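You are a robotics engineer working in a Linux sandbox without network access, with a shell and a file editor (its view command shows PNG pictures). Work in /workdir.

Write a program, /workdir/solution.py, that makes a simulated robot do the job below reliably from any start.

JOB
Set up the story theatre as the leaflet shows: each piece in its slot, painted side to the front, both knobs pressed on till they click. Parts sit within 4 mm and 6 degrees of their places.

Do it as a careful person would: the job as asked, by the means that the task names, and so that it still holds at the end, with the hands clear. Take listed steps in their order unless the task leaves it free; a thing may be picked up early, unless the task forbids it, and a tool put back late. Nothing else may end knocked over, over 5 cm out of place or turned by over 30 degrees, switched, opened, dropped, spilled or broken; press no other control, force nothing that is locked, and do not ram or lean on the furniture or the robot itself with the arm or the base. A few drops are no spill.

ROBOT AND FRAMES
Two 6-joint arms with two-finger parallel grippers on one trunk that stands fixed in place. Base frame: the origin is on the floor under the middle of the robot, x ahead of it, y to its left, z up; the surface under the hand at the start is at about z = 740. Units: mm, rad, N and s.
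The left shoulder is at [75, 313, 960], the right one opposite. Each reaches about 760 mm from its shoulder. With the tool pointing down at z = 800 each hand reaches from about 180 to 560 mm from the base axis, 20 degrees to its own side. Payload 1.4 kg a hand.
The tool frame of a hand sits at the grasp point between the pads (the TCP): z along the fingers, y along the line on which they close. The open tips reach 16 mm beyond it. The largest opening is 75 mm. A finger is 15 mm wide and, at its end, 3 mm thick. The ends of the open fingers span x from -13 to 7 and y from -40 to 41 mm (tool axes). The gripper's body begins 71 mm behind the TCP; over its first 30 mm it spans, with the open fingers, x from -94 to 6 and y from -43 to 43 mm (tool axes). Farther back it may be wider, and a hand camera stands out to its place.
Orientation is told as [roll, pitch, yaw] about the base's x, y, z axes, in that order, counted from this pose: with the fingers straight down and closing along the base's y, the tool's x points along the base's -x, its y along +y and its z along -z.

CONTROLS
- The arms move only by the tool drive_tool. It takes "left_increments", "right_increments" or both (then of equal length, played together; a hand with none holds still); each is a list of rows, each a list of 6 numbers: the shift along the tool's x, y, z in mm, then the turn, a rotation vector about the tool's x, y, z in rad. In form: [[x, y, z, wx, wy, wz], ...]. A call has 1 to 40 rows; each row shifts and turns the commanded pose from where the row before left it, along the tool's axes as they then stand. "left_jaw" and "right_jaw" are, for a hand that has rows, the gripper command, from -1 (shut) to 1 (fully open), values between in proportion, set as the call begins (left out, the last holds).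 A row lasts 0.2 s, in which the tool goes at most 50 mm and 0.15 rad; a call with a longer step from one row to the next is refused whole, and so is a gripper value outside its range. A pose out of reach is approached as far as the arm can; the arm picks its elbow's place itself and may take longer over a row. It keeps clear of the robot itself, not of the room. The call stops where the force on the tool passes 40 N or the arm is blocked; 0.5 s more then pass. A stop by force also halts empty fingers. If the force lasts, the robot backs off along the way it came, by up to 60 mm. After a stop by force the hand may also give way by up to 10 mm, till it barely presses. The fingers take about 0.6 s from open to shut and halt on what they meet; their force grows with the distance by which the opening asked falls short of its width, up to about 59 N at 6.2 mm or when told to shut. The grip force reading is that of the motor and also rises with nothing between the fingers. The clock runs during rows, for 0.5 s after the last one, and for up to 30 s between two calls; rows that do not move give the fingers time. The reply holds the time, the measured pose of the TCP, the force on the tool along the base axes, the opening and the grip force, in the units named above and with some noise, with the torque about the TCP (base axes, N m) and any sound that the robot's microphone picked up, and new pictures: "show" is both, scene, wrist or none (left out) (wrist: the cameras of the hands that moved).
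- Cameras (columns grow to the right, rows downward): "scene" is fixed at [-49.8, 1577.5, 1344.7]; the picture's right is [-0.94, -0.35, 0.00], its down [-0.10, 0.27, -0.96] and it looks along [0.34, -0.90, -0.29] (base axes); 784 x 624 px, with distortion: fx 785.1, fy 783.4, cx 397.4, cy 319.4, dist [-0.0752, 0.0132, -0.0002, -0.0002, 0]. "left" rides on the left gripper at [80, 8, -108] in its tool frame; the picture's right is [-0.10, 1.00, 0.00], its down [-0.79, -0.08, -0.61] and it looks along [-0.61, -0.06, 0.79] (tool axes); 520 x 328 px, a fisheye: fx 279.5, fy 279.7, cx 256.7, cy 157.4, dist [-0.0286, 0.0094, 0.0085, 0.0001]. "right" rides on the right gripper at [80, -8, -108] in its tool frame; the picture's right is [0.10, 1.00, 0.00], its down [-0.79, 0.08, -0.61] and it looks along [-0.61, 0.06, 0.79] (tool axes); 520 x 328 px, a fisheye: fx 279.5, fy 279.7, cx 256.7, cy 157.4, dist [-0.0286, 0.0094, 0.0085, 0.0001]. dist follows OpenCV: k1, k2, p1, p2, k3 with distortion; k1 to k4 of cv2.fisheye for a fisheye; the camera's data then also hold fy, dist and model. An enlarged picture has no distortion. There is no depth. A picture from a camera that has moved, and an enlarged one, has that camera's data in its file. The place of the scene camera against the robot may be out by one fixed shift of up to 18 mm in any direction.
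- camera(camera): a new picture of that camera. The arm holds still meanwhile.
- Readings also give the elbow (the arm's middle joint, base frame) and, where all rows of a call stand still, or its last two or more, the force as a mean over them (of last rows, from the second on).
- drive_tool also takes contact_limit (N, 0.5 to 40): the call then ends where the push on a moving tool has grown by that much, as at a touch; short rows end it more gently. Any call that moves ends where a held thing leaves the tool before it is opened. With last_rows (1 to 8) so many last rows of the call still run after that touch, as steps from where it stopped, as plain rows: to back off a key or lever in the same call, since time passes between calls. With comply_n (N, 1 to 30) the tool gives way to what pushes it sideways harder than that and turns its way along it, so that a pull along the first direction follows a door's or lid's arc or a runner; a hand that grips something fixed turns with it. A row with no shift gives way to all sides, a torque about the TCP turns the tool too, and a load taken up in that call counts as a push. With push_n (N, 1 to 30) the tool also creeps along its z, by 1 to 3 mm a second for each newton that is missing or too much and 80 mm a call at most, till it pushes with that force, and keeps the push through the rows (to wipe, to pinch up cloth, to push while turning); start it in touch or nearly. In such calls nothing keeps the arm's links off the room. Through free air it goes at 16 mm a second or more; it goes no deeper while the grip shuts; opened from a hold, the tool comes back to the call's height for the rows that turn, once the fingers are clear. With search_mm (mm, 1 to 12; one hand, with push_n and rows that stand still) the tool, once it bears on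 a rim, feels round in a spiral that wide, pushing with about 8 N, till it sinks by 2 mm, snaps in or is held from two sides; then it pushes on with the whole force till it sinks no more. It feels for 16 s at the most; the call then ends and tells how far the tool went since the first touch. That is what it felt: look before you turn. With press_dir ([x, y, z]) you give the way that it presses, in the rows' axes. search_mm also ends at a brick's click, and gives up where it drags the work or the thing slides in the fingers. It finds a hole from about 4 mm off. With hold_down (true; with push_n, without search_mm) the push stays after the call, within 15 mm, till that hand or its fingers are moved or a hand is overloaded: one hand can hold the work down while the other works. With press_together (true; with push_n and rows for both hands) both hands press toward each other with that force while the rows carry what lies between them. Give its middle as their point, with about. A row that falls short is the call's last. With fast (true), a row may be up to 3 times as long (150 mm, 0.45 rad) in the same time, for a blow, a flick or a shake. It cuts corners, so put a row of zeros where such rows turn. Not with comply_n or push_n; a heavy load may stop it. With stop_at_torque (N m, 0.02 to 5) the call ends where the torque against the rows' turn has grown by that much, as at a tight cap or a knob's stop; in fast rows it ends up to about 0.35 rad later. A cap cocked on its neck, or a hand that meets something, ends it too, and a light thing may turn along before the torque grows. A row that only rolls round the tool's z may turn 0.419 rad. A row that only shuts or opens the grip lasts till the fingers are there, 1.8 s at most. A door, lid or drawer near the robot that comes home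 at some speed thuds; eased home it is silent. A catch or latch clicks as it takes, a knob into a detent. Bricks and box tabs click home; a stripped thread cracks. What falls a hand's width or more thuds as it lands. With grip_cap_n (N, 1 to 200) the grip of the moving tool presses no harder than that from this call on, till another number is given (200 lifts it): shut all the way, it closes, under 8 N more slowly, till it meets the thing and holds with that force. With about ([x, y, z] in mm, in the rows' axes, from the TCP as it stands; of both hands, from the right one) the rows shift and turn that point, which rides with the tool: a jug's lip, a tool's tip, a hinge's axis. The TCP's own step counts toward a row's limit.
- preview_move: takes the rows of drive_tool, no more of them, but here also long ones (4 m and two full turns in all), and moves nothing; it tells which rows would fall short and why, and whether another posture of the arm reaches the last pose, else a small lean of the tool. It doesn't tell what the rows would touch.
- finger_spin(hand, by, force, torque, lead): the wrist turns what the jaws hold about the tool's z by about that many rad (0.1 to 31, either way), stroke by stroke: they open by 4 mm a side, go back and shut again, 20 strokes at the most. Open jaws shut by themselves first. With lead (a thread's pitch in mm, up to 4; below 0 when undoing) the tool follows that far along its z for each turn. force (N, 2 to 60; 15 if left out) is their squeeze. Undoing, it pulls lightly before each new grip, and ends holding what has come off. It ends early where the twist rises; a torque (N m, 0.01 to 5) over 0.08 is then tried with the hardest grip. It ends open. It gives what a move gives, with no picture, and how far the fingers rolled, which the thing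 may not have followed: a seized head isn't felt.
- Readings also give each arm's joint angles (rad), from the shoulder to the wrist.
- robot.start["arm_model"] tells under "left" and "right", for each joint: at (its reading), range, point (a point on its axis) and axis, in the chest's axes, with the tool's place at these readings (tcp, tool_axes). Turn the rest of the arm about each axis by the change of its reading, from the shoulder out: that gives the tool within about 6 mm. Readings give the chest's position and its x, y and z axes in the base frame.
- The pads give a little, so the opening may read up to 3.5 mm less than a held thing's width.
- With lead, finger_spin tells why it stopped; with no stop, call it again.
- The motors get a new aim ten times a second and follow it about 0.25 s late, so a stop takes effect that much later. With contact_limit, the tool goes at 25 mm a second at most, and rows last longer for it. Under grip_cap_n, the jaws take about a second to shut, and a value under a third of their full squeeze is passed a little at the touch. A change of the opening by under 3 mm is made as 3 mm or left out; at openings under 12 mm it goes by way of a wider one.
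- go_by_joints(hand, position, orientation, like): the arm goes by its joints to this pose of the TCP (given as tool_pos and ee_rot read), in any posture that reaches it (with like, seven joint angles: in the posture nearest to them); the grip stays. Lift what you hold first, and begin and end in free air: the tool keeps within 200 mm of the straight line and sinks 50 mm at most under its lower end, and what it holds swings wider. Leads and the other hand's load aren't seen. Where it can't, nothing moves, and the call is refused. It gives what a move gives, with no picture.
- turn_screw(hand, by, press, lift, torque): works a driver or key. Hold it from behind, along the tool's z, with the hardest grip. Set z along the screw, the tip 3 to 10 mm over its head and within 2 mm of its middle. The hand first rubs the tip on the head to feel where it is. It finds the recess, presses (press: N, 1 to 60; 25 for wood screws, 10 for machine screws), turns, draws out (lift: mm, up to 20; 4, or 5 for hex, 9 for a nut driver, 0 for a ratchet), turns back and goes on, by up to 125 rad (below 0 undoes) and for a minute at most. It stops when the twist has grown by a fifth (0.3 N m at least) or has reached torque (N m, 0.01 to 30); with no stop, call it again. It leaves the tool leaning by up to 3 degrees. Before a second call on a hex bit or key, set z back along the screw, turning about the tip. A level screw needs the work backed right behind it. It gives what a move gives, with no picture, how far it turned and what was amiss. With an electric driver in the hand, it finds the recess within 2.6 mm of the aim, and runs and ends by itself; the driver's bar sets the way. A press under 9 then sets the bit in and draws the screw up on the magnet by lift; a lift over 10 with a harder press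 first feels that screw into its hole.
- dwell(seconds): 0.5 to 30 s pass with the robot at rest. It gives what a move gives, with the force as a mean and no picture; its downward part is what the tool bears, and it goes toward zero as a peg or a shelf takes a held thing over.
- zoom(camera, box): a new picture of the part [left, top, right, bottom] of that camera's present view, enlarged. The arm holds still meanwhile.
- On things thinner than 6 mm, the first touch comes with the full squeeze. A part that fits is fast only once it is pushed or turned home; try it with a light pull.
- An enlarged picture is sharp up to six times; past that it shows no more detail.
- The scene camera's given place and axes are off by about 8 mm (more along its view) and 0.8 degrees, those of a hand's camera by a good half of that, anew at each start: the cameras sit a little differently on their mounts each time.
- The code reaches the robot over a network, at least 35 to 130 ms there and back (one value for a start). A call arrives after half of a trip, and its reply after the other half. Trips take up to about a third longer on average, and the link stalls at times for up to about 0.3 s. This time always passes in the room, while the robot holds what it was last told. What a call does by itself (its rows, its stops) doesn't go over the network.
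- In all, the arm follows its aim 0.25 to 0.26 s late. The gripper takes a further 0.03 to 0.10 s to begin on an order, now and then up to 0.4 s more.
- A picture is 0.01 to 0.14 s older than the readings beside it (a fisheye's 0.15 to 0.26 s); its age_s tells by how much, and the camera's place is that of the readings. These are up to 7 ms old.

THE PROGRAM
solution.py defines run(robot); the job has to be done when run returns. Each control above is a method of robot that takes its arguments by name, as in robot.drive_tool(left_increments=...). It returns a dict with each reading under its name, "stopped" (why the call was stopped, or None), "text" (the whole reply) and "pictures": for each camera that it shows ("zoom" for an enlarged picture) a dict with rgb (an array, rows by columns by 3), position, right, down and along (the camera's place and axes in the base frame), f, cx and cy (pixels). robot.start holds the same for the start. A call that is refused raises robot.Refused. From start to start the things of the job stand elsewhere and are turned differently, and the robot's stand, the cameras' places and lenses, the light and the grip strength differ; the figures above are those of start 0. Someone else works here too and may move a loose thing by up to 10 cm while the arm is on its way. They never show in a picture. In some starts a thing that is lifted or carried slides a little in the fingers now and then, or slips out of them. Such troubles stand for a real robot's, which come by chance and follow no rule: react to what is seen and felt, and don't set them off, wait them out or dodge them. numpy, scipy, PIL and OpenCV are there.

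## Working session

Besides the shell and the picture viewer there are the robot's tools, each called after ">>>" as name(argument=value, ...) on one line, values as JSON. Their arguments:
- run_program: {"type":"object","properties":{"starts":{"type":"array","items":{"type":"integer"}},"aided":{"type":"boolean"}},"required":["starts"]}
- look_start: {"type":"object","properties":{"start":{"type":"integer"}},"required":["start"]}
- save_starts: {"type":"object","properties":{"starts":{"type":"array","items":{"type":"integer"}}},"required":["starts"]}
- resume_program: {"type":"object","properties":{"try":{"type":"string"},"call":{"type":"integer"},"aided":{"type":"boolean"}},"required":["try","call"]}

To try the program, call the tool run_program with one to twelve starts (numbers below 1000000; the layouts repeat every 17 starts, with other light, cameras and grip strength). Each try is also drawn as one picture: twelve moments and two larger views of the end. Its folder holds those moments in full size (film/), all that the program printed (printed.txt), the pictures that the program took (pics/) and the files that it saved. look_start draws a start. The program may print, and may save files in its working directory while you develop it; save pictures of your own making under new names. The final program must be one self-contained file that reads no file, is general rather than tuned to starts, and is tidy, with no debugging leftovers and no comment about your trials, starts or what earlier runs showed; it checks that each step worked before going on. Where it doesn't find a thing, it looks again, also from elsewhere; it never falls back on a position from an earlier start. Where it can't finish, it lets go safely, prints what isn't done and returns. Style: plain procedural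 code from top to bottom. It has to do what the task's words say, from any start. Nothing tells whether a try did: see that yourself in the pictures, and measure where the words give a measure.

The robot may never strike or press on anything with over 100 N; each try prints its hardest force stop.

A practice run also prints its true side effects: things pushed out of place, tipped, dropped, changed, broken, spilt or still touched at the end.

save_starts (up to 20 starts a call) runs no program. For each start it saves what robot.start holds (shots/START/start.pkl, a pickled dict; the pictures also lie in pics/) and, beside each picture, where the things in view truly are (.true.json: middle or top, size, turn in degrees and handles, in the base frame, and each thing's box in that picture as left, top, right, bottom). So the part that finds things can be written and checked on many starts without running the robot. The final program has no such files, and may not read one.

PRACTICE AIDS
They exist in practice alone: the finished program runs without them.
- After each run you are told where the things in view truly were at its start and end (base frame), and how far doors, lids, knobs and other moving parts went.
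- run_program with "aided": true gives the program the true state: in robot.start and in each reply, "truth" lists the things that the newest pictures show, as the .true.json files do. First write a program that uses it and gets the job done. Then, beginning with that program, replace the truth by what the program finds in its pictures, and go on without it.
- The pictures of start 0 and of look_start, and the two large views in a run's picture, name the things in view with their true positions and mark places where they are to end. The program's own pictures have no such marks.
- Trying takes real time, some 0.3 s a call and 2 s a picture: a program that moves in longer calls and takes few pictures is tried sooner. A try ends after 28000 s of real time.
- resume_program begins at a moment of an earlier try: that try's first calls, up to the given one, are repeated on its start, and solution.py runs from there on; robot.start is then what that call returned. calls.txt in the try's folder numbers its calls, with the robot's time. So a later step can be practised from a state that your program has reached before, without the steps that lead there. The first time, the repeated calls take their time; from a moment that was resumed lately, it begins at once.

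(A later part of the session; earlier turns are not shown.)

```bash
cd /workdir && sed -n 1,300p src/h_job.py
```

```text
# ---------------------------------------------------------------- taking and letting go

# where the pads go (x, z), the thickness there, and in how many turns about z the part looks the same
GRIPS = {'hare': (2, 16, 8, 1), 'duck': (0, 15, 8, 1), 'sheep': (1, 19, 8, 1), 'barn': (0, 30, 8, 1),
         'gate': (0, 22, 8, 1), 'tree': (0, 56, 8, 1), 'backdrop': (0, 75, 8, 1),
         'left curtain': (2, 70, 8, 1), 'right curtain': (-2, 70, 8, 1), 'arch': (0, 30, 12, 2),
         **dict.fromkeys(PILLARS, (0, 90, 22, 4)), **dict.fromkeys(KNOBS, (0, 11, 21, 12))}
TABS = {**{name: (slot[2], 8) for name, slot in SLOTS.items()}, **dict.fromkeys(PILLARS, (14, 14))}
DEPTHS = {**dict.fromkeys(TABS, TAB), 'arch': PEG_TOP - SHOULDER, **dict.fromkeys(KNOBS, PEG_TOP - SHOULDER - 16)}
PADS = pose(2, 0, -10)  # the tool, seen from the middle of its pads
SPARE = 16  # how much wider than a part the fingers open


def seat_of(name):
    """Where a part belongs, in the stage's frame."""
    if name in SLOTS:
        return pose(*SLOTS[name][:2])
    x = {'left': -122, 'right': 122, 'arch': 0}[name.split()[0]]
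    return pose(x, -56, 0 if name in PILLARS else SHOULDER + 16 * (name in KNOBS))


def goal_of(name):
    """Where a part belongs; of its look-alike turns, the one that is nearest to how it is now."""
    goal, step = where('stage') @ seat_of(name), 2 * np.pi / GRIPS[name][3]
    return goal @ pose(rz=step * round(yaw_of(inv(goal) @ where(name)) / step))


def misfit(name):
    return untwist(inv(goal_of(name)) @ where(name))


def end_heights(name):
    """How far both ends of a part are above their places."""
    half = {'arch': 122, 'backdrop': 80}.get(name, 0)
    return apply(inv(goal_of(name)) @ where(name), [(-half, 0, 0), (half, 0, 0)])[:, 2]


def sunk(name, left):
    """Whether a part is in its slot or on its pegs, with less than this left to go."""
    off = misfit(name)
    return end_heights(name).max() < left and off[2] > -6 and norm(off[:2]) < 10 and norm(off[3:]) < 0.3


def engaged(name):
    return sunk(name, DEPTHS[name] - 3)


def seated(name):
    return name in STATE['clicked'] if name in KNOBS else sunk(name, 3)


def backed_off(name, G):
    """The tool pose, in the part's frame, where the fingers are just clear of the part."""
    points = apply(inv(G), MODELS[name]['points'])
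    between = points[(points[:, 0] < 20) & (points[:, 0] > points[:, 2] - 45)]
    return G @ pose(z=between[:, 2].min() - 26)


def fixed_boxes(*without):
    return boxes_of(things(without) + [(ROOM, np.eye(4))])


def pose_worth(hand, name, T, G, boxes, gaps=None):
    """How well the hand reaches the part at T with grasp G, shut and open to these gaps; below 0 if it doesn't.

    A hand that already holds the part makes do with less reach and room to spare."""
    (q, margin), (least_margin, least_room) = posture(hand, T @ G), (0.03, 0) if holder(name) == hand else (0.06, 2.5)
    if margin < least_margin:
        return -1
    (width, opening), near = gaps or (GRIPS[name][2], GRIPS[name][2] + SPARE), T @ backed_off(name, G)
    margin = min(margin, *(posture(hand, P)[1] + 0.03 for P in (shifted(T @ G, (0, 0, 55)), near)))
    sweep = finger_parts(T @ G, width) + finger_parts(T @ G, (width + opening) / 2) + finger_parts(near, opening)
    room = clearance(np.r_[arm_points(hand, q, opening), points_of(sweep + [(PALM, near), (CAMERA, near)])], boxes)
    return min(margin, 0.35) + min(room, 8) / 80 if margin > least_margin and room > least_room else -1


def seating_worth(hand, name, T, G, boxes):
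    """As pose_worth, but the part must also have room to be tilted into its slot."""
    worth = pose_worth(hand, name, T, G, boxes)
    return min(worth, max(corners_to_lead(hand, name, T, G), default=[-1])[0]) if worth > 0 and name in TABS else worth


def top_grasps(hand, name, goal, rate, tilts=range(-48, 25, 6)):
    """The grasps from above by which this hand brings a part to a goal, or to a look-alike turn of it."""
    x, z, width, turns = GRIPS[name]
    boxes, own, random = fixed_boxes(name), boxes_of(group(name)), np.random.default_rng(STATE['troubles'])
    angles, ups = np.arange(max(turns, 2)) * 2 * np.pi / max(turns, 2), (0, 12, 24) if z > 50 else (0, 3)
    for tilt, up, aside in itertools.product(tilts, ups, (0, -30, -55, -80, 30, 55, 80) if name == 'backdrop' else (0,)):
        grasps = {angle: pose(x + aside, 0, z + up, ry=tilt * DEG, rz=angle) @ DOWN @ PADS for angle in angles}
        ends = {angle: rate(hand, name, goal, G, boxes) for angle, G in grasps.items()
                if clearance(points_of([(PALM, G), (CAMERA, G)]), own) > 8}
        for angle in ends:
            last, turn = max((worth - 0.01 * abs(wrap(other - angle)), other - angle) for other, worth in ends.items()
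                             if other == angle or turns > 1)
            if last > 0:
                worth = last - abs(tilt + 12) / 250 - 0.1 * up / ups[-1] - abs(aside) / 500
                yield dict(hand=hand, G=grasps[angle], width=width, opening=width + SPARE, goal=goal @ pose(rz=turn),
                           last=last, worth=worth + 0.04 * STATE['troubles'] * random.random())


def seating_grasps(name, hands=SIDE):
    return [grasp for hand in hands for grasp in top_grasps(hand, name, where('stage') @ seat_of(name), seating_worth)]


def choose_grasp(name, T, grasps, least=0):
    """Of these grasps the best one that reaches the part at T at least so well, or None."""
    boxes = fixed_boxes(name)
    if name in STATE['fallen']:
        T = shifted(T, (0, 0, 1.5))
        grasps = [dict(grasp, G=grasp['G'] @ pose(z=-back), worth=grasp['worth'] - back / 25)
                  for grasp in grasps for back in (0, 2.5, 4.5)]
    grasps = [dict(grasp, first=pose_worth(grasp['hand'], name, T, grasp['G'], boxes)) for grasp in grasps]
    return max((grasp for grasp in grasps if grasp['first'] > least), default=None,
               key=lambda grasp: grasp['worth'] + 0.5 * grasp['first'])


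def holds(name):
    """Where a part can be pinched at all: frames with y along the line of closing, and the width there."""
    model = MODELS[name]
    if name in PILLARS:
        return [(pose(z=z, rz=turn), 22) for z in (15, 28, 40, 51, 62) for turn in (0, np.pi / 2)]
    if name in KNOBS:
        return [(pose(z=10, rz=turn * DEG), 21) for turn in range(0, 180, 30)] + [(pose(z=11, rx=np.pi / 2), 22)]
    if name == 'arch':
        return [(pose(x, 0, 8, rx=turn), width) for x in (-100, 100) for turn, width in ((np.pi / 2, 16), (0, 22))]
    outline = np.concatenate([surface_points(solid, 1) for solid in model['solids']])[:, ::2]
    ends = [outline[(outline @ way).argmax()] - 7 * np.array(way) for way in oval(0, 0, 1, sides=8)]
    found = [(pose(x, 0, z), 8) for x, z in ends]
    for angle in np.arange(0, np.pi, 15 * DEG):
        along, across = (outline @ pose(rz=angle)[:2, :2]).T
        for at in np.arange(across.min() + 3, across.max() - 3, 6):
            strips = [along[np.abs(across - at - aside) < 6] for aside in (0, -2, 2)]
            ends = np.array([(strip.min(), strip.max()) for strip in strips])
            if np.ptp(ends, axis=0).max() < 1.1 and 5 < np.ptp(ends[0]) < 60:
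                found.append((pose(ry=-angle) @ pose(ends[0].mean(), 0, at, rz=np.pi / 2), np.ptp(ends[0])))
    return found


def stray_grasps(name):
    """Ways to pick a part up just as it lies, the best first."""
    boxes, own, T, options = fixed_boxes(name), boxes_of(group(name)), shifted(where(name), (0, 0, 1.5)), []
    skin = KDTree(np.concatenate([surface_points(solid, 1.5) for solid in MODELS[name]['solids']]))
    random = np.random.default_rng(STATE['troubles'])
    for (hold, width), turn, flip in itertools.product(holds(name), range(0, 360, 15), (0, np.pi)):
        tips = hold @ pose(ry=turn * DEG) @ pose(rz=flip)
        slant = math.acos(np.clip(-(T @ tips)[2, 2], -1, 1))
        for hand in SIDE if slant < 65 * DEG else ():
            for depth, spare in itertools.product((8, 5, 2.8, 1, 1 - 5 * math.sin(slant)), (SPARE, 9)):
                G = tips @ pose(z=depth - 16)
                if apply(T @ G, (0, 0, 16))[2] < support_at(apply(T @ G, (0, 0, 16))[:2])[1] + 2.5:
                    continue
                worth = pose_worth(hand, name, T, G, boxes, (width, width + spare))
                if worth > 0 and skin.query(finger_skin(G, width + 4), distance_upper_bound=2)[0].min() > 1.4 and \
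                        clearance(points_of([(PALM, G), (CAMERA, G)]), own) > 8:
                    worth += min(depth, 4) / 20 + spare / 100 - slant / 4 + 0.05 * STATE['troubles'] * random.random()
                    options.append(dict(hand=hand, G=G, width=width, opening=width + spare, worth=worth))
                    break
    return sorted(options, key=lambda grasp: -grasp['worth'])


def check_part(hand, name):
    """Look whether a part is still where it was; if not, give up this approach."""
    parent, view = STATE['on'][name][0], look(hand)
    if parent == 'table':
        sight_carriers(view)
    elif parent in CARRIERS and not sight(view, parent) and name not in LOOSE:
        raise Trouble(f'the {parent} is not where it had been', parent)
    before = where(name)
    if name in STATE['fallen'] or parent in (*SIDE, 'stage'):
        seen = any(sight_thing([view], name, spread_about_middle(name, size, size, size, 2, 2, 2), 0.5) for size in (1.5, 5))
        if not holder(name):
            put(name, parent, at_rest(name, where(name)))
    elif name in LOOSE:
        seen = find_loose(view, name, 0.5)
    else:
        seen = sight_thing([view], name, slack(0.5, 0.3, 0.3, 0.3, 0.3, 0.5), 0.4)
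    if not seen:
        if not holder(name):
            lose(name)
        raise Trouble(f'the {name} is not where it had been', *{parent} & set(CARRIERS))
    step = 2 * np.pi / GRIPS[name][3]
    put(name, STATE['on'][name][0], where(name) @ pose(rz=step * round(yaw_of(inv(where(name)) @ before) / step)))
    if gap_between(before, where(name))[0] > 7:
        raise Trouble(f'the {name} has moved')


def grip(name, grasp):
    """Close a hand on a part."""
    hand, G, width, near = grasp['hand'], grasp['G'], grasp['width'], backed_off(name, grasp['G'])
    note('grasp', hand, name, dg(untwist(G @ DOWN)), [round(grasp.get(k, 0), 2) for k in ('worth', 'first', 'last')])
    make_room(hand, [where(name) @ G, where(name) @ near])
    travel(hand, where(name) @ near, 6, grasp['opening'])
    check_part(hand, name)
    settle(hand, where(name) @ near, 3, 2)
    try:
        if slide(hand, where(name) @ G @ pose(z=-3), 8)['stopped']:
            raise Trouble(f'the fingers met something on the way to the {name}')
        check_part(hand, name)
        settle(hand, where(name) @ G, 1.6, 3)
        note('at grasp', de(where(name) @ G, where(hand)))
        set_jaw(hand, 0)
        note('shut', read_gap(hand), de(where(name) @ G, where(hand)))
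        if not width - 4 < read_gap(hand) < width + 3:
            set_jaw(hand, grasp['opening'])
            raise Trouble(f'the grip on the {name} is wrong')
    except Trouble:
        slide(hand, where(hand) @ inv(G) @ near)
        raise
    off = untwist(inv(where(name) @ G) @ where(hand))
    put(name, hand, where(hand) @ inv(G @ twist(off * (1, 0, 1, 0, 1, 0))))
    STATE['width'][hand] = read_gap(hand) + 1
    STATE['fallen'].discard(name)


def take(name, grasp):
    """Grip a part and lift it so high that it comes clear even if it slides, unless it only has to be pressed home."""
    parent, hand = STATE['on'][name][0], grasp['hand']
    stays = parent == 'stage' and engaged(name)
    grip(name, grasp)
    if parent in CARRIERS:
        disturb(parent, 1)
    if not stays:
        slide(hand, shifted(where(hand), (0, 0, 55)), 3.5)
        note('lifted', forces(hand), read_gap(hand), STATE['reply']['stopped'])


def release(hand, name):
    """Open the fingers and draw them back."""
    G = inv(where(name)) @ where(hand)
    set_jaw(hand, STATE['width'][hand] + SPARE - 2)
    note('opened', de(where(name) @ G, where(hand)))
    settle(hand, where(name) @ G, 3, 1)
    slide(hand, where(name) @ backed_off(name, G), 6)


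def let_go(hand, name, parent):
    put(name, parent, where(name))
    release(hand, name)
    if parent in CARRIERS:
        disturb(parent, 1)


def tool_for(name, T):
    """The tool pose that brings the held part to T."""
    return T @ inv(STATE['on'][name][1])


def sight_held(views, name):
    """See how a part sits between the fingers, in which it may have slid and turned."""
    (hand, local), turns = STATE['on'][name], 0.1 if name in KNOBS else 1
    downward = -where(hand)[2, :3] * (1, 0, 1)
    for size, slid, least in ((0.7, 0, 0.65), (2, 0, 0.5), (6, 0, 0.5), (12, 0, 0.5), (7, 18, 0.6), (7, 32, 0.6),
                              (7, 46, 0.6))[name not in KNOBS:]:
        STATE['on'][name] = hand, shifted(local, slid * downward)
        about_pads = adjoint(inv(STATE['on'][name][1]) @ inv(PADS))
        spread = slack(size, 0.4, size, 0.8 * turns, 1.5 * size * turns, 0.8 * turns)
        if sight_thing(views, name, about_pads @ spread @ about_pads.T, least):
            return
    STATE['on'][name] = hand, local
    raise Trouble(f'the {name} is not seen in the fingers')


def free_spots(name, parents, tilt=np.eye(4)):
    """Poses in which a part, tilted so, has room on the tray or the table; on each, the roomiest and nearest first."""
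    points, now = apply(tilt, MODELS[name]['points']), where(name)[:3, 3]
    for parent in parents:
        fittings = [(dict(solids=MODELS[parent]['solids'][:-1]), where(parent))] if parent == 'tray' else []
        boxes, spots, given = boxes_of(things([name, parent]) + fittings), [], np.zeros((1, 3))
        grid = [range(-120, 121, 10)] * 2 if parent == 'tray' else [range(240, 561, 20), range(-520, 521, 40)]
        for x, y, yaw in itertools.product(*grid, (0,) if name in KNOBS else range(-90, 90, 15)):
            T = pose(*apply(where(parent), (x, y, TABLE * (parent == 'table') - points[:, 2].min())), rz=yaw * DEG)
            room = min(clearance(apply(T, points), boxes), inside_table(apply(T, points)).min() - 10, 30)
            if room > 6:
                spots.append((room - norm(T[:3, 3] - now) / 50, T @ tilt))
        for _, T in sorted(spots, key=lambda spot: -spot[0]):
            if norm(given - T[:3, 3]).min() > 35:
                given = np.r_[given, [T[:3, 3]]]
                yield T


def set_down(hand, name, T):
    """Lower the held part onto the table or a carrier, and let go."""
    make_room(hand, [tool_for(name, T)])
    travel(hand, tool_for(name, shifted(T, (0, 0, 30))), 5)
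    sight_carriers(look(hand))
    slide(hand, tool_for(name, shifted(T, (0, 0, 4))), 5)
    press(hand, 2, rest=10)
    let_go(hand, name, support_at(T[:2, 3])[0])
    if name not in LOOSE or not find_loose(look(hand), name):
        lose(name)


def move_to_spot(name, spots):
    """Stand the arch or a knob on the first of these spots that a hand can bring it to; tells whether there was one.

    A knob that lies on its side is set down leaning, and rights itself."""
    leans = (-24, 24) if name in KNOBS and where(name)[2, 2] < 0.8 else (0,)
    for T in spots:
```

```bash
cd /workdir && sed -n 300,584p src/h_job.py
```

```text
    for T in spots:
        grasps = [grasp for hand in SIDE for lean in leans for grasp in top_grasps(
            hand, name, T @ pose(z=abs(lean) / 6, ry=lean * DEG), pose_worth, range(-48 - abs(lean), 25 + 2 * abs(lean), 6))]
        grasp = choose_grasp(name, where(name), grasps)
        if grasp:
            take(name, grasp)
            set_down(grasp['hand'], name, grasp['goal'])
            seek_part(name)
            return True
    return False


def put_away(hand, name):
    """Lay a held part down where it has room, on the side that keeps the fingers pointing down."""
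    G, boxes, width = inv(STATE['on'][name][1]), fixed_boxes(name), STATE['width'][hand]
    sides = [pose(rx=a * DEG, ry=b * DEG) for a, b in ((0, 0), (90, 0), (-90, 0), (0, 90), (0, -90))]
    for tilt in sorted(sides, key=lambda side: (side @ G)[2, 2])[:2]:
        for T in free_spots(name, ['tray', 'table'], tilt):
            for turned in (T, T @ inv(tilt) @ pose(rz=np.pi) @ tilt):
                if pose_worth(hand, name, shifted(turned, (0, 0, 4)), G, boxes, (width, width + SPARE)) > 0.2:
                    return set_down(hand, name, turned)
    raise Trouble(f'the {name} cannot be set down anywhere')


def empty_hands():
    for hand in SIDE:
        for name in riders(hand):
            if engaged(name):
                let_go(hand, name, 'stage')
            else:
                put_away(hand, name)


def hands_apart(held, width, grasp):
    """Whether both hands can hold a part at once and open round it without touching each other."""
    hands = [(held, width), (grasp['G'], grasp['width'])]
    skins = [np.r_[finger_skin(G, gap), finger_skin(G, gap + SPARE)] for G, gap in hands]
    parts = [[(PALM, G), (CAMERA, G)] + finger_parts(G, gap + SPARE) for G, gap in hands]
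    return min(clearance(points_of(own), boxes_of(other[:2])) for own, other in zip(parts, parts[::-1])) > 12 and \
        KDTree(skins[0]).query(skins[1], distance_upper_bound=6)[0].min() > 5


def meeting_place(giver, name, held, width, grasps):
    """A pose in the air where the other hand can take a held part by one of these grasps, and that grasp; or None."""
    taker, random, boxes = OTHER[giver], np.random.default_rng(STATE['troubles']), fixed_boxes(name)
    grasps = [grasp for grasp in sorted(grasps, key=lambda grasp: -grasp['worth'])
              if grasp['hand'] == taker and hands_apart(held, width, grasp)][:12]
    poses = [twist(np.r_[random.uniform((300, -130, 960), (460, 130, 1060)), turn])
             for turn in Rotation.random(3000 if grasps else 1, random).as_rotvec()]
    poses = [(margin, T) for margin, T in ((posture(giver, T @ held)[1], T) for T in poses) if margin > 0.2]
    options = [(min(margin, posture(taker, T @ grasp['G'])[1], 0.4) + 0.5 * grasp['worth'], T, grasp)
               for (margin, T), grasp in itertools.product(poses, grasps)]
    for _, T, grasp in sorted(options, key=lambda option: -option[0])[:150]:
        giving = [posture(giver, T @ G) for G in (held, backed_off(name, held))]
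        taking = [posture(taker, T @ G) for G in (grasp['G'], backed_off(name, grasp['G']))]
        if min(margin for _, margin in giving + taking) > 0.15:
            arms = [arm_parts(giver, giving[0][0], width + SPARE), arm_parts(taker, taking[0][0], grasp['width'] + SPARE)]
            points = [points_of(arm[:4] + arm[5:]) for arm in arms]
            apart = min(clearance(own, boxes_of(other[:2] + other[4:])) for own, other in zip(points, arms[::-1]))
            if apart > 12 and clearance(np.r_[(*points, apply(T, MODELS[name]['points']))], boxes) > 30:
                return T, grasp
    return None


def take_as_it_lies(name, grasps=(), otherwise=None):
    """Pick a part up so that the other hand can take it over by one of these grasps; failing that, in any way."""
    strays = stray_grasps(name)
    if not strays and not otherwise:
        lose(name)
        raise Trouble(f'the {name} is out of reach')
    passable = (stray for stray in strays[:60] if meeting_place(stray['hand'], name, stray['G'], stray['width'], grasps))
    take(name, next(passable, otherwise or strays[0]))


def hand_over(name):
    """Pass a part to the other hand, which takes it by a grasp that seats it."""
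    giver = holder(name)
    sight_held([look(giver)], name)
    meeting = meeting_place(giver, name, inv(STATE['on'][name][1]), STATE['width'][giver], seating_grasps(name, [OTHER[giver]]))
    if not meeting:
        put_away(giver, name)
        raise Trouble(f'the {name} cannot be handed over')
    T, grasp = meeting
    note('meeting', dg(untwist(T)), grasp['last'])
    make_room(giver, [tool_for(name, T)], 40)
    travel(giver, tool_for(name, T), 10)
    grip(name, grasp)
    release(giver, name)
    park(giver)


# ---------------------------------------------------------------- fitting a part into its place

def watch(hand, name, poses):
    """Bring the other hand's camera to where it sees the held part's place, clear of the arm at these part poses."""
    marks = [(x, -4, z) for x in np.array([-0.9, 0.9]) * MODELS[name]['low'][0] for z in (1, 8, 14, 20, 28)]
    arms = [part for T in poses for part in arm_parts(hand, posture(hand, tool_for(name, T))[0], read_gap(hand))]
    marks = np.r_[apply(poses[0], marks), apply(poses[1], marks)]
    for seed, (aside, front, distance) in enumerate(((0.5, 1, 240), (0.5, 1, 300), (1, 0.3, 260), (1, 0, 360))):
        T = viewpoint(OTHER[hand], marks, distance, where('stage')[:3, :3] @ (aside * SIDE[hand], -front, 0.7), arms, seed)
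        if T is not None and route(OTHER[hand], posture(OTHER[hand], T)[0]):
            return travel(OTHER[hand], T, 30)


def surroundings(name):
    """Points round a part and its place, for an enlarged picture."""
    corners = np.array(list(itertools.product(*zip(MODELS[name]['low'] - 25, MODELS[name]['high'] + 25))))
    return np.r_[apply(where(name), corners), apply(goal_of(name), corners * (1, 1, 0) - (0, 0, 40 * (name not in TABS)))]


def stage_views(hand, name):
    """Pictures of a part and its place from both hands. A knob goes by the arch, which sways with the pillars."""
    views, level = [look(hand), look(OTHER[hand], surroundings(name))], -100
    if name in KNOBS:
        level = SHOULDER + 0.5
        disturb('stage', 2)
    return [view for view in views if sight(view, 'stage', [name], level)]


def measure(hand, name):
    """See the held part and what it goes onto."""
    views = stage_views(hand, name)
    if not views:
        raise Trouble('the stage is not where it had been', 'stage')
    sight_held(views, name)
    note('measured', name, dg(misfit(name)))


def leaning(name, goal, corner, lean, dip, inset_x, inset_y, height=0.0):
    """The part's pose with one corner of its tab lowest, at this height over a point within the slot's corner."""
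    half = np.array(TABS[name]) / 2
    tip = np.r_[half * corner, -TAB]
    return goal @ pose(*(half - (inset_x, inset_y)) * corner, height, -corner[1] * lean, corner[0] * dip) @ pose(*-tip)


def corners_to_lead(hand, name, goal, G):
    """Ways to tilt a part over its slot that have room and are in reach: worth, corner, lean and dip."""
    boxes, options, spare = fixed_boxes(name, 'stage'), [], 0.5 if holder(name) == hand else 1
    homeward = np.clip((STATE['stage place'][:2] - where('stage')[:2, 3]) @ goal[:2, :2], -10, 10)
    rises = (2.6, 2.3) if name in PILLARS else (7 if name == 'backdrop' else 3.2, 2.6)
    for corner, size in itertools.product(itertools.product((1, -1), repeat=2), (1, 0.7)):
        dip, lean = size * np.arctan(np.array(rises) / TABS[name])
        q, margin = posture(hand, leaning(name, goal, corner, lean, dip, -8, -8) @ G)
        if margin > 0.05 * spare:
            room = clearance(arm_points(hand, q, GRIPS[name][2], [(MODELS[name], inv(G))]), boxes)
            worth = size * (min(margin, 0.35) + min(room, 25) / 250 + homeward @ corner / 1000)
            options += [(worth, corner, lean, dip)] * int(room > 6 * spare)
    return sorted(options, reverse=True)


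def insert_tab(hand, name, attempt):
    """Set a corner of the tab into the slot, slide it against the slot's end and then its side, and stand it up.

    Tells whether it got that far."""
    options = corners_to_lead(hand, name, goal_of(name), inv(STATE['on'][name][1]))
    if not options:
        raise Trouble(f'no room to tilt the {name}')
    _, corner, lean, dip = options[(attempt // 2 + STATE['troubles']) % len(options)]
    aim, tip = np.array([lean, dip, 3.5, 2.8]), np.r_[np.array(TABS[name]) / 2 * corner, -TAB]

    def tool(*key):
        return tool_for(name, leaning(name, goal_of(name), corner, *key))

    def tip_at():
        """How far the leading corner is within the slot's end and its side, and above the stage."""
        return (apply(inv(goal_of(name)) @ where(name), tip) - tip * (1, 1, 0)) * (-corner[0], -corner[1], 1)

    def shift_aim(by, rows=5):
        moves = [inv(tool(*aim)) @ tool(*(aim + np.array(by) * i / rows)) for i in range(1, rows + 1)]
        aim[:] += by
        press(hand, 1.5, moves, 2)
        note(' key', aim[2:], tip_at(), dg(misfit(name))[3:], forces(hand), STATE['reply']['stopped'])

    def push_to_wall(axis):
        for _ in range(4):
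            left = tip_at()[axis] + 1
            if left < 0.3 or aim[2 + axis] < -30:
                break
            shift_aim(-np.eye(4)[2 + axis] * min(3 + 1.5 * left, 10))

    make_room(hand, [tool(lean, dip, -8, -8), tool(lean, 0, -8, -8)], 12)
    slide(hand, tool(*aim, 9), 8)
    sight(look(hand), 'stage')
    slide(hand, tool(*aim, 1.5), 3)
    settle(hand, tool(*aim, 1), 1.2, 3)
    note('corner', corner, lean / DEG, tip_at())
    for _ in range(4):
        height = tip_at()[2]
        shift_aim((0, 0, 0, 0))
        if height - 0.5 < tip_at()[2] < -0.3:
            break
    push_to_wall(0)
    shift_aim((0, -dip, 0, 0), 8)
    push_to_wall(1)
    disturb('stage', 2)
    measure(hand, name)
    note('  true', tip_at())
    if tip_at()[:2].min() < -1.5:
        return False
    for axis in np.flatnonzero(tip_at()[:2] > 1.5):
        push_to_wall(axis)
    shift_aim((-lean / 2, 0, -aim[2] / 2, 0), 6)
    shift_aim((-lean / 2, 0, -aim[2] / 2, -aim[3] / 3), 6)
    shift_aim((0, 0, -aim[2], -aim[3]))
    disturb('stage', 2)
    return True


def catch_peg(hand, name, attempt):
    """Bring a hole just over its peg, by sight, and lower it lightly; later attempts aim a little aside.

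    The arch goes on one end after the other."""
    caught = end_heights(name) < DEPTHS[name] - 3
    lead = (1 if caught[0] else -1) if caught.any() else (-1, 1)[attempt // 2 % 2]
    aside = apply(pose(rz=2.4 * attempt + STATE['troubles']), (0.9 * math.sqrt(max(attempt - 2, 0)), 0, 0))

    def over(height):
        goal = goal_of(name)
        if name == 'arch':
            rise = -7 - height if caught.any() else 7
            goal = goal @ pose(lead * 122, ry=lead * rise / 244) @ pose(-lead * 122)
        return tool_for(name, shifted(goal, aside + (0, 0, DEPTHS[name] + height)))

    slide(hand, over(5), 4)
    measure(hand, name)
    slide(hand, over(2), 2)
    settle(hand, over(1.5), 0.7, 5)
    note('over', lead, caught, de(over(1.5), where(hand)))
    for _ in range(3):
        height = misfit(name)[2]
        press(hand, 1.5, rest=8)
        note(' peck', dg(misfit(name)), forces(hand), STATE['reply']['stopped'])
        if height - 0.5 < misfit(name)[2] < DEPTHS[name] + 4:
            break
    disturb('stage', 1)


def press_home(hand, name, force):
    """Push a part down in its place, upright and rocking a little."""
    now, upright = where(hand), shifted(goal_of(name), (0, 0, misfit(name)[2]))
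    moves = [inv(now) @ blend(now, tool_for(name, upright), i / 3) for i in (1, 2, 3)]
    moves += [inv(now) @ tool_for(name, upright @ pose(3 * math.sin(t), 3 * math.sin(2 * t)))
              for t in np.linspace(0, 2 * np.pi, 13)[1:]]
    press(hand, force, moves, 3)
    note('pressed', dg(misfit(name)), forces(hand), STATE['reply']['stopped'])
    disturb('stage', 1.5)


def press_till_click(hand, name):
    """Push a knob down its peg, harder and harder, keeping it upright over its place; then ease off."""
    for force in (6, 10, 14, 18, 22, 26, 29):
        if seated(name) or norm(misfit(name)[:2]) > 12 or misfit(name)[2] < -5:
            break
        now, upright = where(hand), tool_for(name, shifted(goal_of(name), (0, 0, misfit(name)[2])))
        STATE['heard'] = ''
        press(hand, force, [inv(now) @ blend(now, upright, i / 3) for i in (1, 2, 3)], 7)
        note('knob', force, dg(misfit(name)), forces(hand), STATE['reply']['stopped'])
        if 'snap' in STATE['heard'] or 'click' in STATE['heard']:
            STATE['clicked'].add(name)
    press(hand, 1, rest=8)


def fit_part(hand, name):
    """Get the held part into its place and press it home; one that sticks half way is left to settle."""
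    presses = 0
    for attempt in range(10):
        if name in TABS and not engaged(name):
            if misfit(name)[2] < TAB + 4:
                slide(hand, shifted(where(hand), (0, 0, TAB + 8 - misfit(name)[2])), 4)
            if insert_tab(hand, name, attempt) and not engaged(name):
                press_home(hand, name, 5)
        if engaged(name):
            presses += 1
            if name in KNOBS:
                press_till_click(hand, name)
            else:
                press_home(hand, name, 3 + 3 * presses)
        elif name not in TABS:
            catch_peg(hand, name, attempt)
        if name in STATE['clicked']:
            return
        measure(hand, name)
        if seated(name) or presses > 2 and engaged(name):
            return
    raise Trouble(f'the {name} does not go into its place')
```

```bash
cd /workdir && cat src/i_drag.py src/j_steps.py
```

```text
# ---------------------------------------------------------------- sliding the stage and the board

# wood that can be pinched between a slot and another slot or the rim: x, y of its middle, its width, the slot's length
HANDLES = {'stage': [(x, 41, 29.6, 30) for x in (-68, -2, 66)] + [(x, 52.1, 51.8, 30) for x in (-68, -2, 66)] +
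                    [(x, 71.1, 13.8, 50) for x in (-55, 0, 55)] + [(x, -49.1, 57.8, 20) for x in (-47, 0, 47)] +
                    [(x, -69.1, 17.8, 18) for x in (-96, 96)],
           'board': [(x, -134.6, 30.8, 20) for x in (-75, 0, 75)] + [(0, -80, 61.6, 20)]}
SWEEP = np.array([1, 1, 160])  # mm for x, y and yaw


def flat_pose(name, point):
    return pose(point[0], point[1], CARRIERS[name], rz=point[2])


def pinches(name):
    """Ways to pinch a carrier or a piece in it: worth, the tool in its frame, width, opening, the fingers' depth."""
    outline = np.concatenate([np.linspace(a, b, 50) for a, b in (
        ((7, 0, -4), (7, 0, 16)), ((7, 0, 16), (-7, 0, 16)), ((-7, 0, 16), (-25, 0, -4)))])
    for tilt, turn in itertools.product(range(-42, 13, 9), (0, np.pi)):
        R, worth = pose(ry=tilt * DEG, rz=turn) @ DOWN, -abs(tilt + 15) / 60
        along, _, height = apply(R, outline).T
        for x, y, width, length in HANDLES[name]:
            depths = [d for d in np.arange(4, 10) if np.ptp(along[height < height.min() + d]) < length - 3.5]
            if depths:
                sunk = along[height < height.min() + depths[-1]]
                G = shifted(R, (x - (sunk.min() + sunk.max()) / 2, y, -height.min() - depths[-1]))
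                yield worth + depths[-1] / 9 - math.hypot(x, y) / 200, G, width, width + 4.5, depths[-1]
        for piece, x, z in (('hare', 0, 8), ('duck', 0, 8), ('gate', 0, 8), ('backdrop', -96, 30), ('backdrop', 96, 30)):
            if piece in riders(name) and piece not in STATE['fallen']:
                local = STATE['on'][piece][1] @ pose(x, 0, z - height.min())
                yield worth + 1 - norm(local[:2, 3]) / 200, local @ R, 8, 8 + SPARE, MODELS[piece]['high'][2] - z


def room_for(name, without=()):
    """A function that tells, for rows of (x, y, yaw), the carrier's room toward each neighbour and each limit."""
    half = MODELS[name]['high'][:2]
    others = [(apply(where(other), (MODELS[other]['high'] + MODELS[other]['low']) / 2)[:2], where(other)[:2, :2].T,
               (MODELS[other]['high'] - MODELS[other]['low'])[:2] / 2)
              for other in sorted(STATE['found']) + riders('table') if other != name and other not in without]
    farthest = max(where(name)[0, 3] + np.abs(where(name)[0, :2]) @ half, STATE['farthest'], 635) + 25

    def room(points):
        c, s = np.cos(points[:, 2]), np.sin(points[:, 2])
        axes = np.array([[c, s], [-s, c]]).transpose(2, 0, 1)
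        reach = np.abs(axes[:, :, 0]) @ half
        gaps = [inside_table(points) - 40, farthest - points[:, 0] - reach, points[:, 0] - reach - 140]
        for middle, its_axes, its_half in others:
            way, shares = points[:, :2] - middle, np.abs(axes @ its_axes.T)
            gaps.append(np.c_[np.abs((axes @ way[:, :, None])[..., 0]) - half - shares @ its_half,
                              np.abs(way @ its_axes.T) - its_half - half @ shares].max(1))
        return np.array(gaps)
    return room


def slide_way(name, goal, without=()):
    """Close-set points (x, y, yaw) along which the carrier can slide to the goal, and the least room on the way."""
    start, room, options = STATE['x'][AT[name]] * SWEEP, room_for(name, without), []
    turn = wrap(goal[2] - start[2] / SWEEP[2])

    def strain(inner, end):
        way = np.r_[[start], inner.reshape(-1, 3), [end]]
        cramped = np.maximum(25 - room(np.r_[way, (way[1:] + way[:-1]) / 2] / SWEEP), 0)
        return np.r_[np.diff(way, axis=0).ravel(), cramped.ravel() ** 2 / 8]

    for by, ahead in itertools.product((turn, turn - 2 * np.pi * np.sign(turn))[:1 + (abs(turn) > 2)], (0, 120)):
        end, shares = np.r_[goal[:2], start[2] + by * SWEEP[2]], np.linspace(0, 1, 16)[1:-1, None]
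        guess = start + (end - start) * shares - np.sin(np.pi * shares) * (ahead, 0, 0)
        found = least_squares(strain, guess.ravel(), args=(end,), max_nfev=60)
        options.append((found.cost, np.r_[[start], found.x.reshape(-1, 3), [end]]))
    way = min(options, key=lambda option: option[0])[1]
    along = np.r_[0, np.cumsum(norm(np.diff(way, axis=0)))]
    way = np.array([np.interp(np.linspace(0, along[-1], int(along[-1] / 10) + 2), along, w) for w in way.T]).T / SWEEP
    return way, room(way).min()


def choose_pinch(name, way):
    """The hand and pinch that take the carrier farthest along the way, and how many of its points that is."""
    boxes, around, options = fixed_boxes(name), fixed_boxes(name, *riders(name)), []
    for (worth, G, width, opening, depth), hand in itertools.product(pinches(name), [h for h in SIDE if not riders(h)]):
        margin = posture(hand, shifted(where(name) @ G, (0, 0, depth + 18)))[1]
        if margin > 0.06:
            margins = itertools.takewhile(lambda m: m > 0.08, (posture(hand, flat_pose(name, p) @ G)[1] for p in way))
            count = len(list(margins))
            options.append((count + 3 * worth + 4 * min(margin, 0.3), count, hand, G, width, opening, depth))
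    for _, count, hand, G, width, opening, depth in sorted(options, key=lambda option: -option[0]):
        points = [arm_points(hand, posture(hand, flat_pose(name, p) @ G)[0], opening) for p in way[:count:2]]
        if count > 1 and clearance(points[0], boxes) > 3 and min(clearance(p, around) for p in points) > 3:
            return hand, G, width, opening, depth, count
    raise Trouble(f'no hand can pinch the {name}')


def pinch_and_slide(name, way):
    hand, G, width, opening, depth, count = choose_pinch(name, way)
    note('pinch', hand, dg(untwist(G @ DOWN)), width, depth, count, len(way))

    def above(height):
        return shifted(where(name) @ G, (0, 0, depth + height))

    make_room(hand, [flat_pose(name, point) @ G for point in way[:count]] + [above(20)])
    travel(hand, above(18), 6, opening)
    for height in (5, 2.5):
        if not sight(look(hand), name):
            raise Trouble(f'the {name} is not where it had been', name)
        slide(hand, above(height), 5)
    settle(hand, above(2.5), 1.2, 3)
    note('over', de(above(2.5), where(hand)))
    slide(hand, above(-depth), 3, contact_limit=8)
    disturb(name, 1)
    sight(look(hand), name)
    off = where(hand)[2, 3] - above(-depth)[2, 3]
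    note('in', de(above(-depth), where(hand)), STATE['reply']['stopped'])
    if depth - off > 2.5:
        set_jaw(hand, 0)
        note('pinched', read_gap(hand))
        if abs(read_gap(hand) - width + 1) < 3:
            G = inv(where(name)) @ where(hand)
            poses = [shifted(flat_pose(name, point) @ G, (0, 0, 1)) for point in way[1:count]]
            reply = drive(hand, [to_read(hand, T) for T in poses])
            if not reply['stopped'] and gap_between(where(hand), poses[-1])[0] < 30:
                settle(hand, poses[-1], 6, 1)
            T = where(hand) @ inv(G)
            note('slid', de(flat_pose(name, way[count - 1]), T), forces(hand), reply['stopped'])
            STATE['x'][AT[name]] = *T[:2, 3], yaw_of(T)
            disturb(name, 4)
        set_jaw(hand, opening)
    slide(hand, shifted(where(hand), (0, 0, depth + 20)), 4)
    view = look(hand)
    if not sight(view, name):
        seek_carrier(name)
    for other in sorted(STATE['found'] - {name}):
        disturb(other, 2)
        sight(view, other)
    note('now', STATE['x'][AT[name]] * (1, 1, 57.3), way[-1] * (1, 1, 57.3))


def distance_from(name, goal):
    away = STATE['x'][AT[name]] - goal
    return norm(np.r_[away[:2], wrap(away[2])] * SWEEP)


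def slide_carrier(name, goal, within=14):
    for _ in range(8):
        if distance_from(name, goal) < within:
            return
        way, room = slide_way(name, goal)
        note('way', name, len(way), room)
        if room < -15:
            raise Trouble(f'the {name} has no room to slide')
        pinch_and_slide(name, way)
    raise Trouble(f'the {name} does not slide to its place')


def free_place(name, wish, give, spare, without=()):
    """The place (x, y, yaw) with room round it that is nearest to the wish; give tells how little each number matters."""
    room = room_for(name, without)

    def strain(point):
        return np.r_[(point - wish) / give, np.maximum(spare - room(point[None])[:, 0], 0) / 8]

    return least_squares(strain, np.array(wish, float), x_scale=give).x


def working_place(name, farther=0):
    """Where the stage or the board is handiest: facing the robot, near the table's edge."""
    y, behind, nearest, yaw = {'stage': (0, 88, 330, -90), 'board': (310, 62, 372, -85)}[name]
    wish = max(STATE['edge'][0] + STATE['edge'][1] * y + behind, nearest) + farther, y, yaw * DEG
    return free_place(name, wish, (8, 120, 4 * DEG), 22, ['arch'])


def clear_arch_away():
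    """Move the arch to the tray."""
    if not move_to_spot('arch', free_spots('arch', ['tray'])):
        take_as_it_lies('arch')
        empty_hands()
        seek_part('arch')


def bring_stage():
    """Turn the stage to face the robot and draw it near; the board and the arch give way if they must."""
    STATE.setdefault('board was', STATE['x'][AT['board']].copy())
    empty_hands()
    seek_part('arch')
    for _ in range(2):
        if slide_way('stage', working_place('stage'), ['arch'])[1] < 12:
            slide_carrier('board', STATE['x'][AT['board']] + (0, 40, 0), 20)
    goal = STATE['stage place'] = working_place('stage')
    note('working place', goal * (1, 1, 57.3))
    if slide_way('stage', goal)[1] < min(slide_way('stage', goal, ['arch'])[1], 15) - 3:
        clear_arch_away()
    slide_carrier('stage', goal)


def keep_stage_in_place():
    """Slide the stage back if it has crept far, or so near the table's edge that a push on a pillar would tip it."""
    sockets = np.array([(where('stage') @ seat_of(pillar))[:2, 3] for pillar in PILLARS])
    if inside_table(sockets).min() < 15 or distance_from('stage', STATE['stage place']) > 35:
        slide_carrier('stage', STATE['stage place'])


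def put_board_back():
    if 'board was' in STATE:
        slide_carrier('board', free_place('board', STATE['board was'], (10, 10, 8 * DEG), 12), 20)


# ---------------------------------------------------------------- the steps

LEAFLET = (tuple(SLOTS), PILLARS, ('arch',), KNOBS)  # each group needs those before it to be in place


def bring_board(name, grasps):
    """Slide the board to where a piece in it is easier to take, if it is hard to take now."""
    def ease(place):
        STATE['x'][AT['board']] = place
        grasp = choose_grasp(name, where(name), grasps)
        STATE['x'][AT['board']] = now
        return min(grasp['first'], 0.3) if grasp else 0

    now = STATE['x'][AT['board']].copy()
    if ease(now) < 0.22:
        best = max((working_place('board', farther) for farther in (0, 30, 60)), key=ease)
        if not ease(now) or ease(best) > ease(now) + 0.03:
            slide_carrier('board', best)


def bring_knob(name, grasps):
    """A knob that is held far aslant jams when it is pressed: if need be, stand it where it can be taken more steeply.

    Gives the grasps that are left to choose from."""
    steep, fair = [[grasp for grasp in grasps if -grasp['G'][2, 2] > math.cos(slant * DEG) and grasp['last'] > 0.23]
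                   for slant in (26, 32)]
    same_hand = [grasp for grasp in grasps if any(other['hand'] == grasp['hand'] for other in fair)]
    for choice in (steep, fair, same_hand, steep, fair):
        if not choose_grasp(name, where(name), fair):
            move_to_spot(name, (T for T in free_spots(name, ['tray', 'table']) if choose_grasp(name, T, choice, 0.2)))
    return next((choice for choice in (steep, fair) if choose_grasp(name, where(name), choice)), grasps)


def fetch(name):
    """Take a part: by a grasp that also seats it, or else so that the other hand can take it over."""
    grasps = seating_grasps(name)
    if name in KNOBS:
        grasps = bring_knob(name, grasps)
    elif STATE['on'][name][0] == 'board' and name not in STATE['fallen']:
        bring_board(name, grasps)
    grasp = choose_grasp(name, where(name), grasps)
    if not grasp or name in PILLARS and grasp['last'] < 0.25:
        take_as_it_lies(name, grasps, grasp)
    else:
        take(name, grasp)


def handiest_goal(name):
    """Of the held part's look-alike turns in its place, the one that the hand reaches best; None if it reaches none."""
    hand, G, turns, boxes = holder(name), inv(STATE['on'][name][1]), GRIPS[name][3], fixed_boxes(name)
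    if abs(STATE['width'][hand] - GRIPS[name][2]) > 4 or G[2, 2] > -0.5:
        return None
    goals = [where('stage') @ seat_of(name) @ pose(rz=2 * np.pi * i / turns) for i in range(turns)]
    options = [(seating_worth(hand, name, T, G, boxes) - 0.01 * gap_between(T, where(name))[1], T) for T in goals]
    worth, goal = max(options, key=lambda option: option[0])
    return goal if worth > -0.5 else None


def carry(name):
    """Bring the held part over its place, with the other hand's camera on it."""
    goal = goal_of(name) if engaged(name) else handiest_goal(name)
    if goal is None:
        hand_over(name)
        goal = handiest_goal(name)
    if goal is None:
        raise Trouble(f'the {name} cannot be brought to its place')
    hand, above = holder(name), shifted(goal, (0, 0, DEPTHS[name] + 35))
    if not engaged(name):
        make_room(hand, [tool_for(name, goal), tool_for(name, above)])
        travel(hand, tool_for(name, above), 6)
    tilts = corners_to_lead(hand, name, goal, inv(STATE['on'][name][1]))[:2] if name in TABS else []
    watch(hand, name, [goal, above] + [leaning(name, goal, corner, lean, dip * share, -8, -8)
                                       for _, corner, lean, dip in tilts for share in (0, 1)])
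    planned = tool_for(name, goal)
    measure(hand, name)
    distance, angle = gap_between(planned, tool_for(name, goal))
    if distance > 10 or angle > 8 * DEG:
        raise Trouble(f'the {name} has slid in the fingers')


def check_seat(hand, name):
    """See that a part which has been let go sits in its place."""
    views = stage_views(hand, name)
    if not sight_thing(views, name, slack(1.5, 1.5, 2, 1, 1, 1), 0.45):
        lose(name)
        raise Trouble(f'the {name} is not seen in its place', *([] if views else ['stage']))
    note('placed', name, dg(misfit(name)), end_heights(name))
    if not seated(name):
        raise Trouble(f'the {name} does not sit in its place')


def install(name):
    """Take a part, carry it to the stage, fit it and let go."""
    seek_part(name)
    if holder(name) or not seated(name):
        if not holder(name):
            fetch(name)
        checkpoint('taken ' + name)
        carry(name)
        checkpoint('above ' + name)
        hand = holder(name)
        fit_part(hand, name)
        let_go(hand, name, 'stage')
        if 'pop' in STATE['heard']:
            STATE['clicked'].discard(name)
        if name not in STATE['clicked']:
            check_seat(hand, name)
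    put(name, 'stage', goal_of(name))
    STATE['fallen'].discard(name)
    checkpoint('done ' + name)


def recover(lost):
    """After trouble: lift a held part off the rim of its place, and seek the carriers that were lost from sight."""
    for hand in SIDE:
        for name in riders(hand):
            off = misfit(name)
            if not engaged(name) and norm(off[:2]) < 40 and off[2] < DEPTHS[name] + 25:
                slide(hand, shifted(where(hand), (0, 0, DEPTHS[name] + 35 - off[2])), 4)
    for name in lost:
        disturb(name, 5)
        seek_carrier(name)


def attempt(step, *arguments):
    """Do a step, and try it again after trouble; gives the last trouble if it never works."""
    lost = ()
    for troubles in range(8):
        STATE['troubles'] = troubles
        try:
            recover(lost)
            step(*arguments)
            return None
        except Trouble as trouble:
            problem, *lost = trouble.args
        except STATE['robot'].Refused as refusal:
            problem = str(refusal)
        note('TROUBLE', problem)
    return problem


def install_all(parts, left):
    """Install parts in their order, striking each off the list; one that fails is tried again after the next."""
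    problems, due = {}, list(parts)
    for _ in range(len(parts) + 10):
        if not due:
            break
        name = due.pop(0)
        attempt(keep_stage_in_place)
        problems[name] = attempt(install, name)
        if not problems[name]:
            left.remove(name)
            due = [other for other in parts if other in left]
        elif attempt(empty_hands):
            break
    return '; '.join(filter(None, problems.values()))


def main(robot):
    start_belief(robot)
    left = [name for parts in LEAFLET for name in parts]
    problem = attempt(survey) or attempt(bring_stage)
    for parts in LEAFLET:
        problem = problem or install_all(parts, left)
        if parts is LEAFLET[0]:
            attempt(put_board_back)
    attempt(empty_hands)
    for hand in SIDE:
        attempt(park, hand)
    print(f'Not in place: {", ".join(left)} ({problem}).' if left else 'The theatre is set up.')
```

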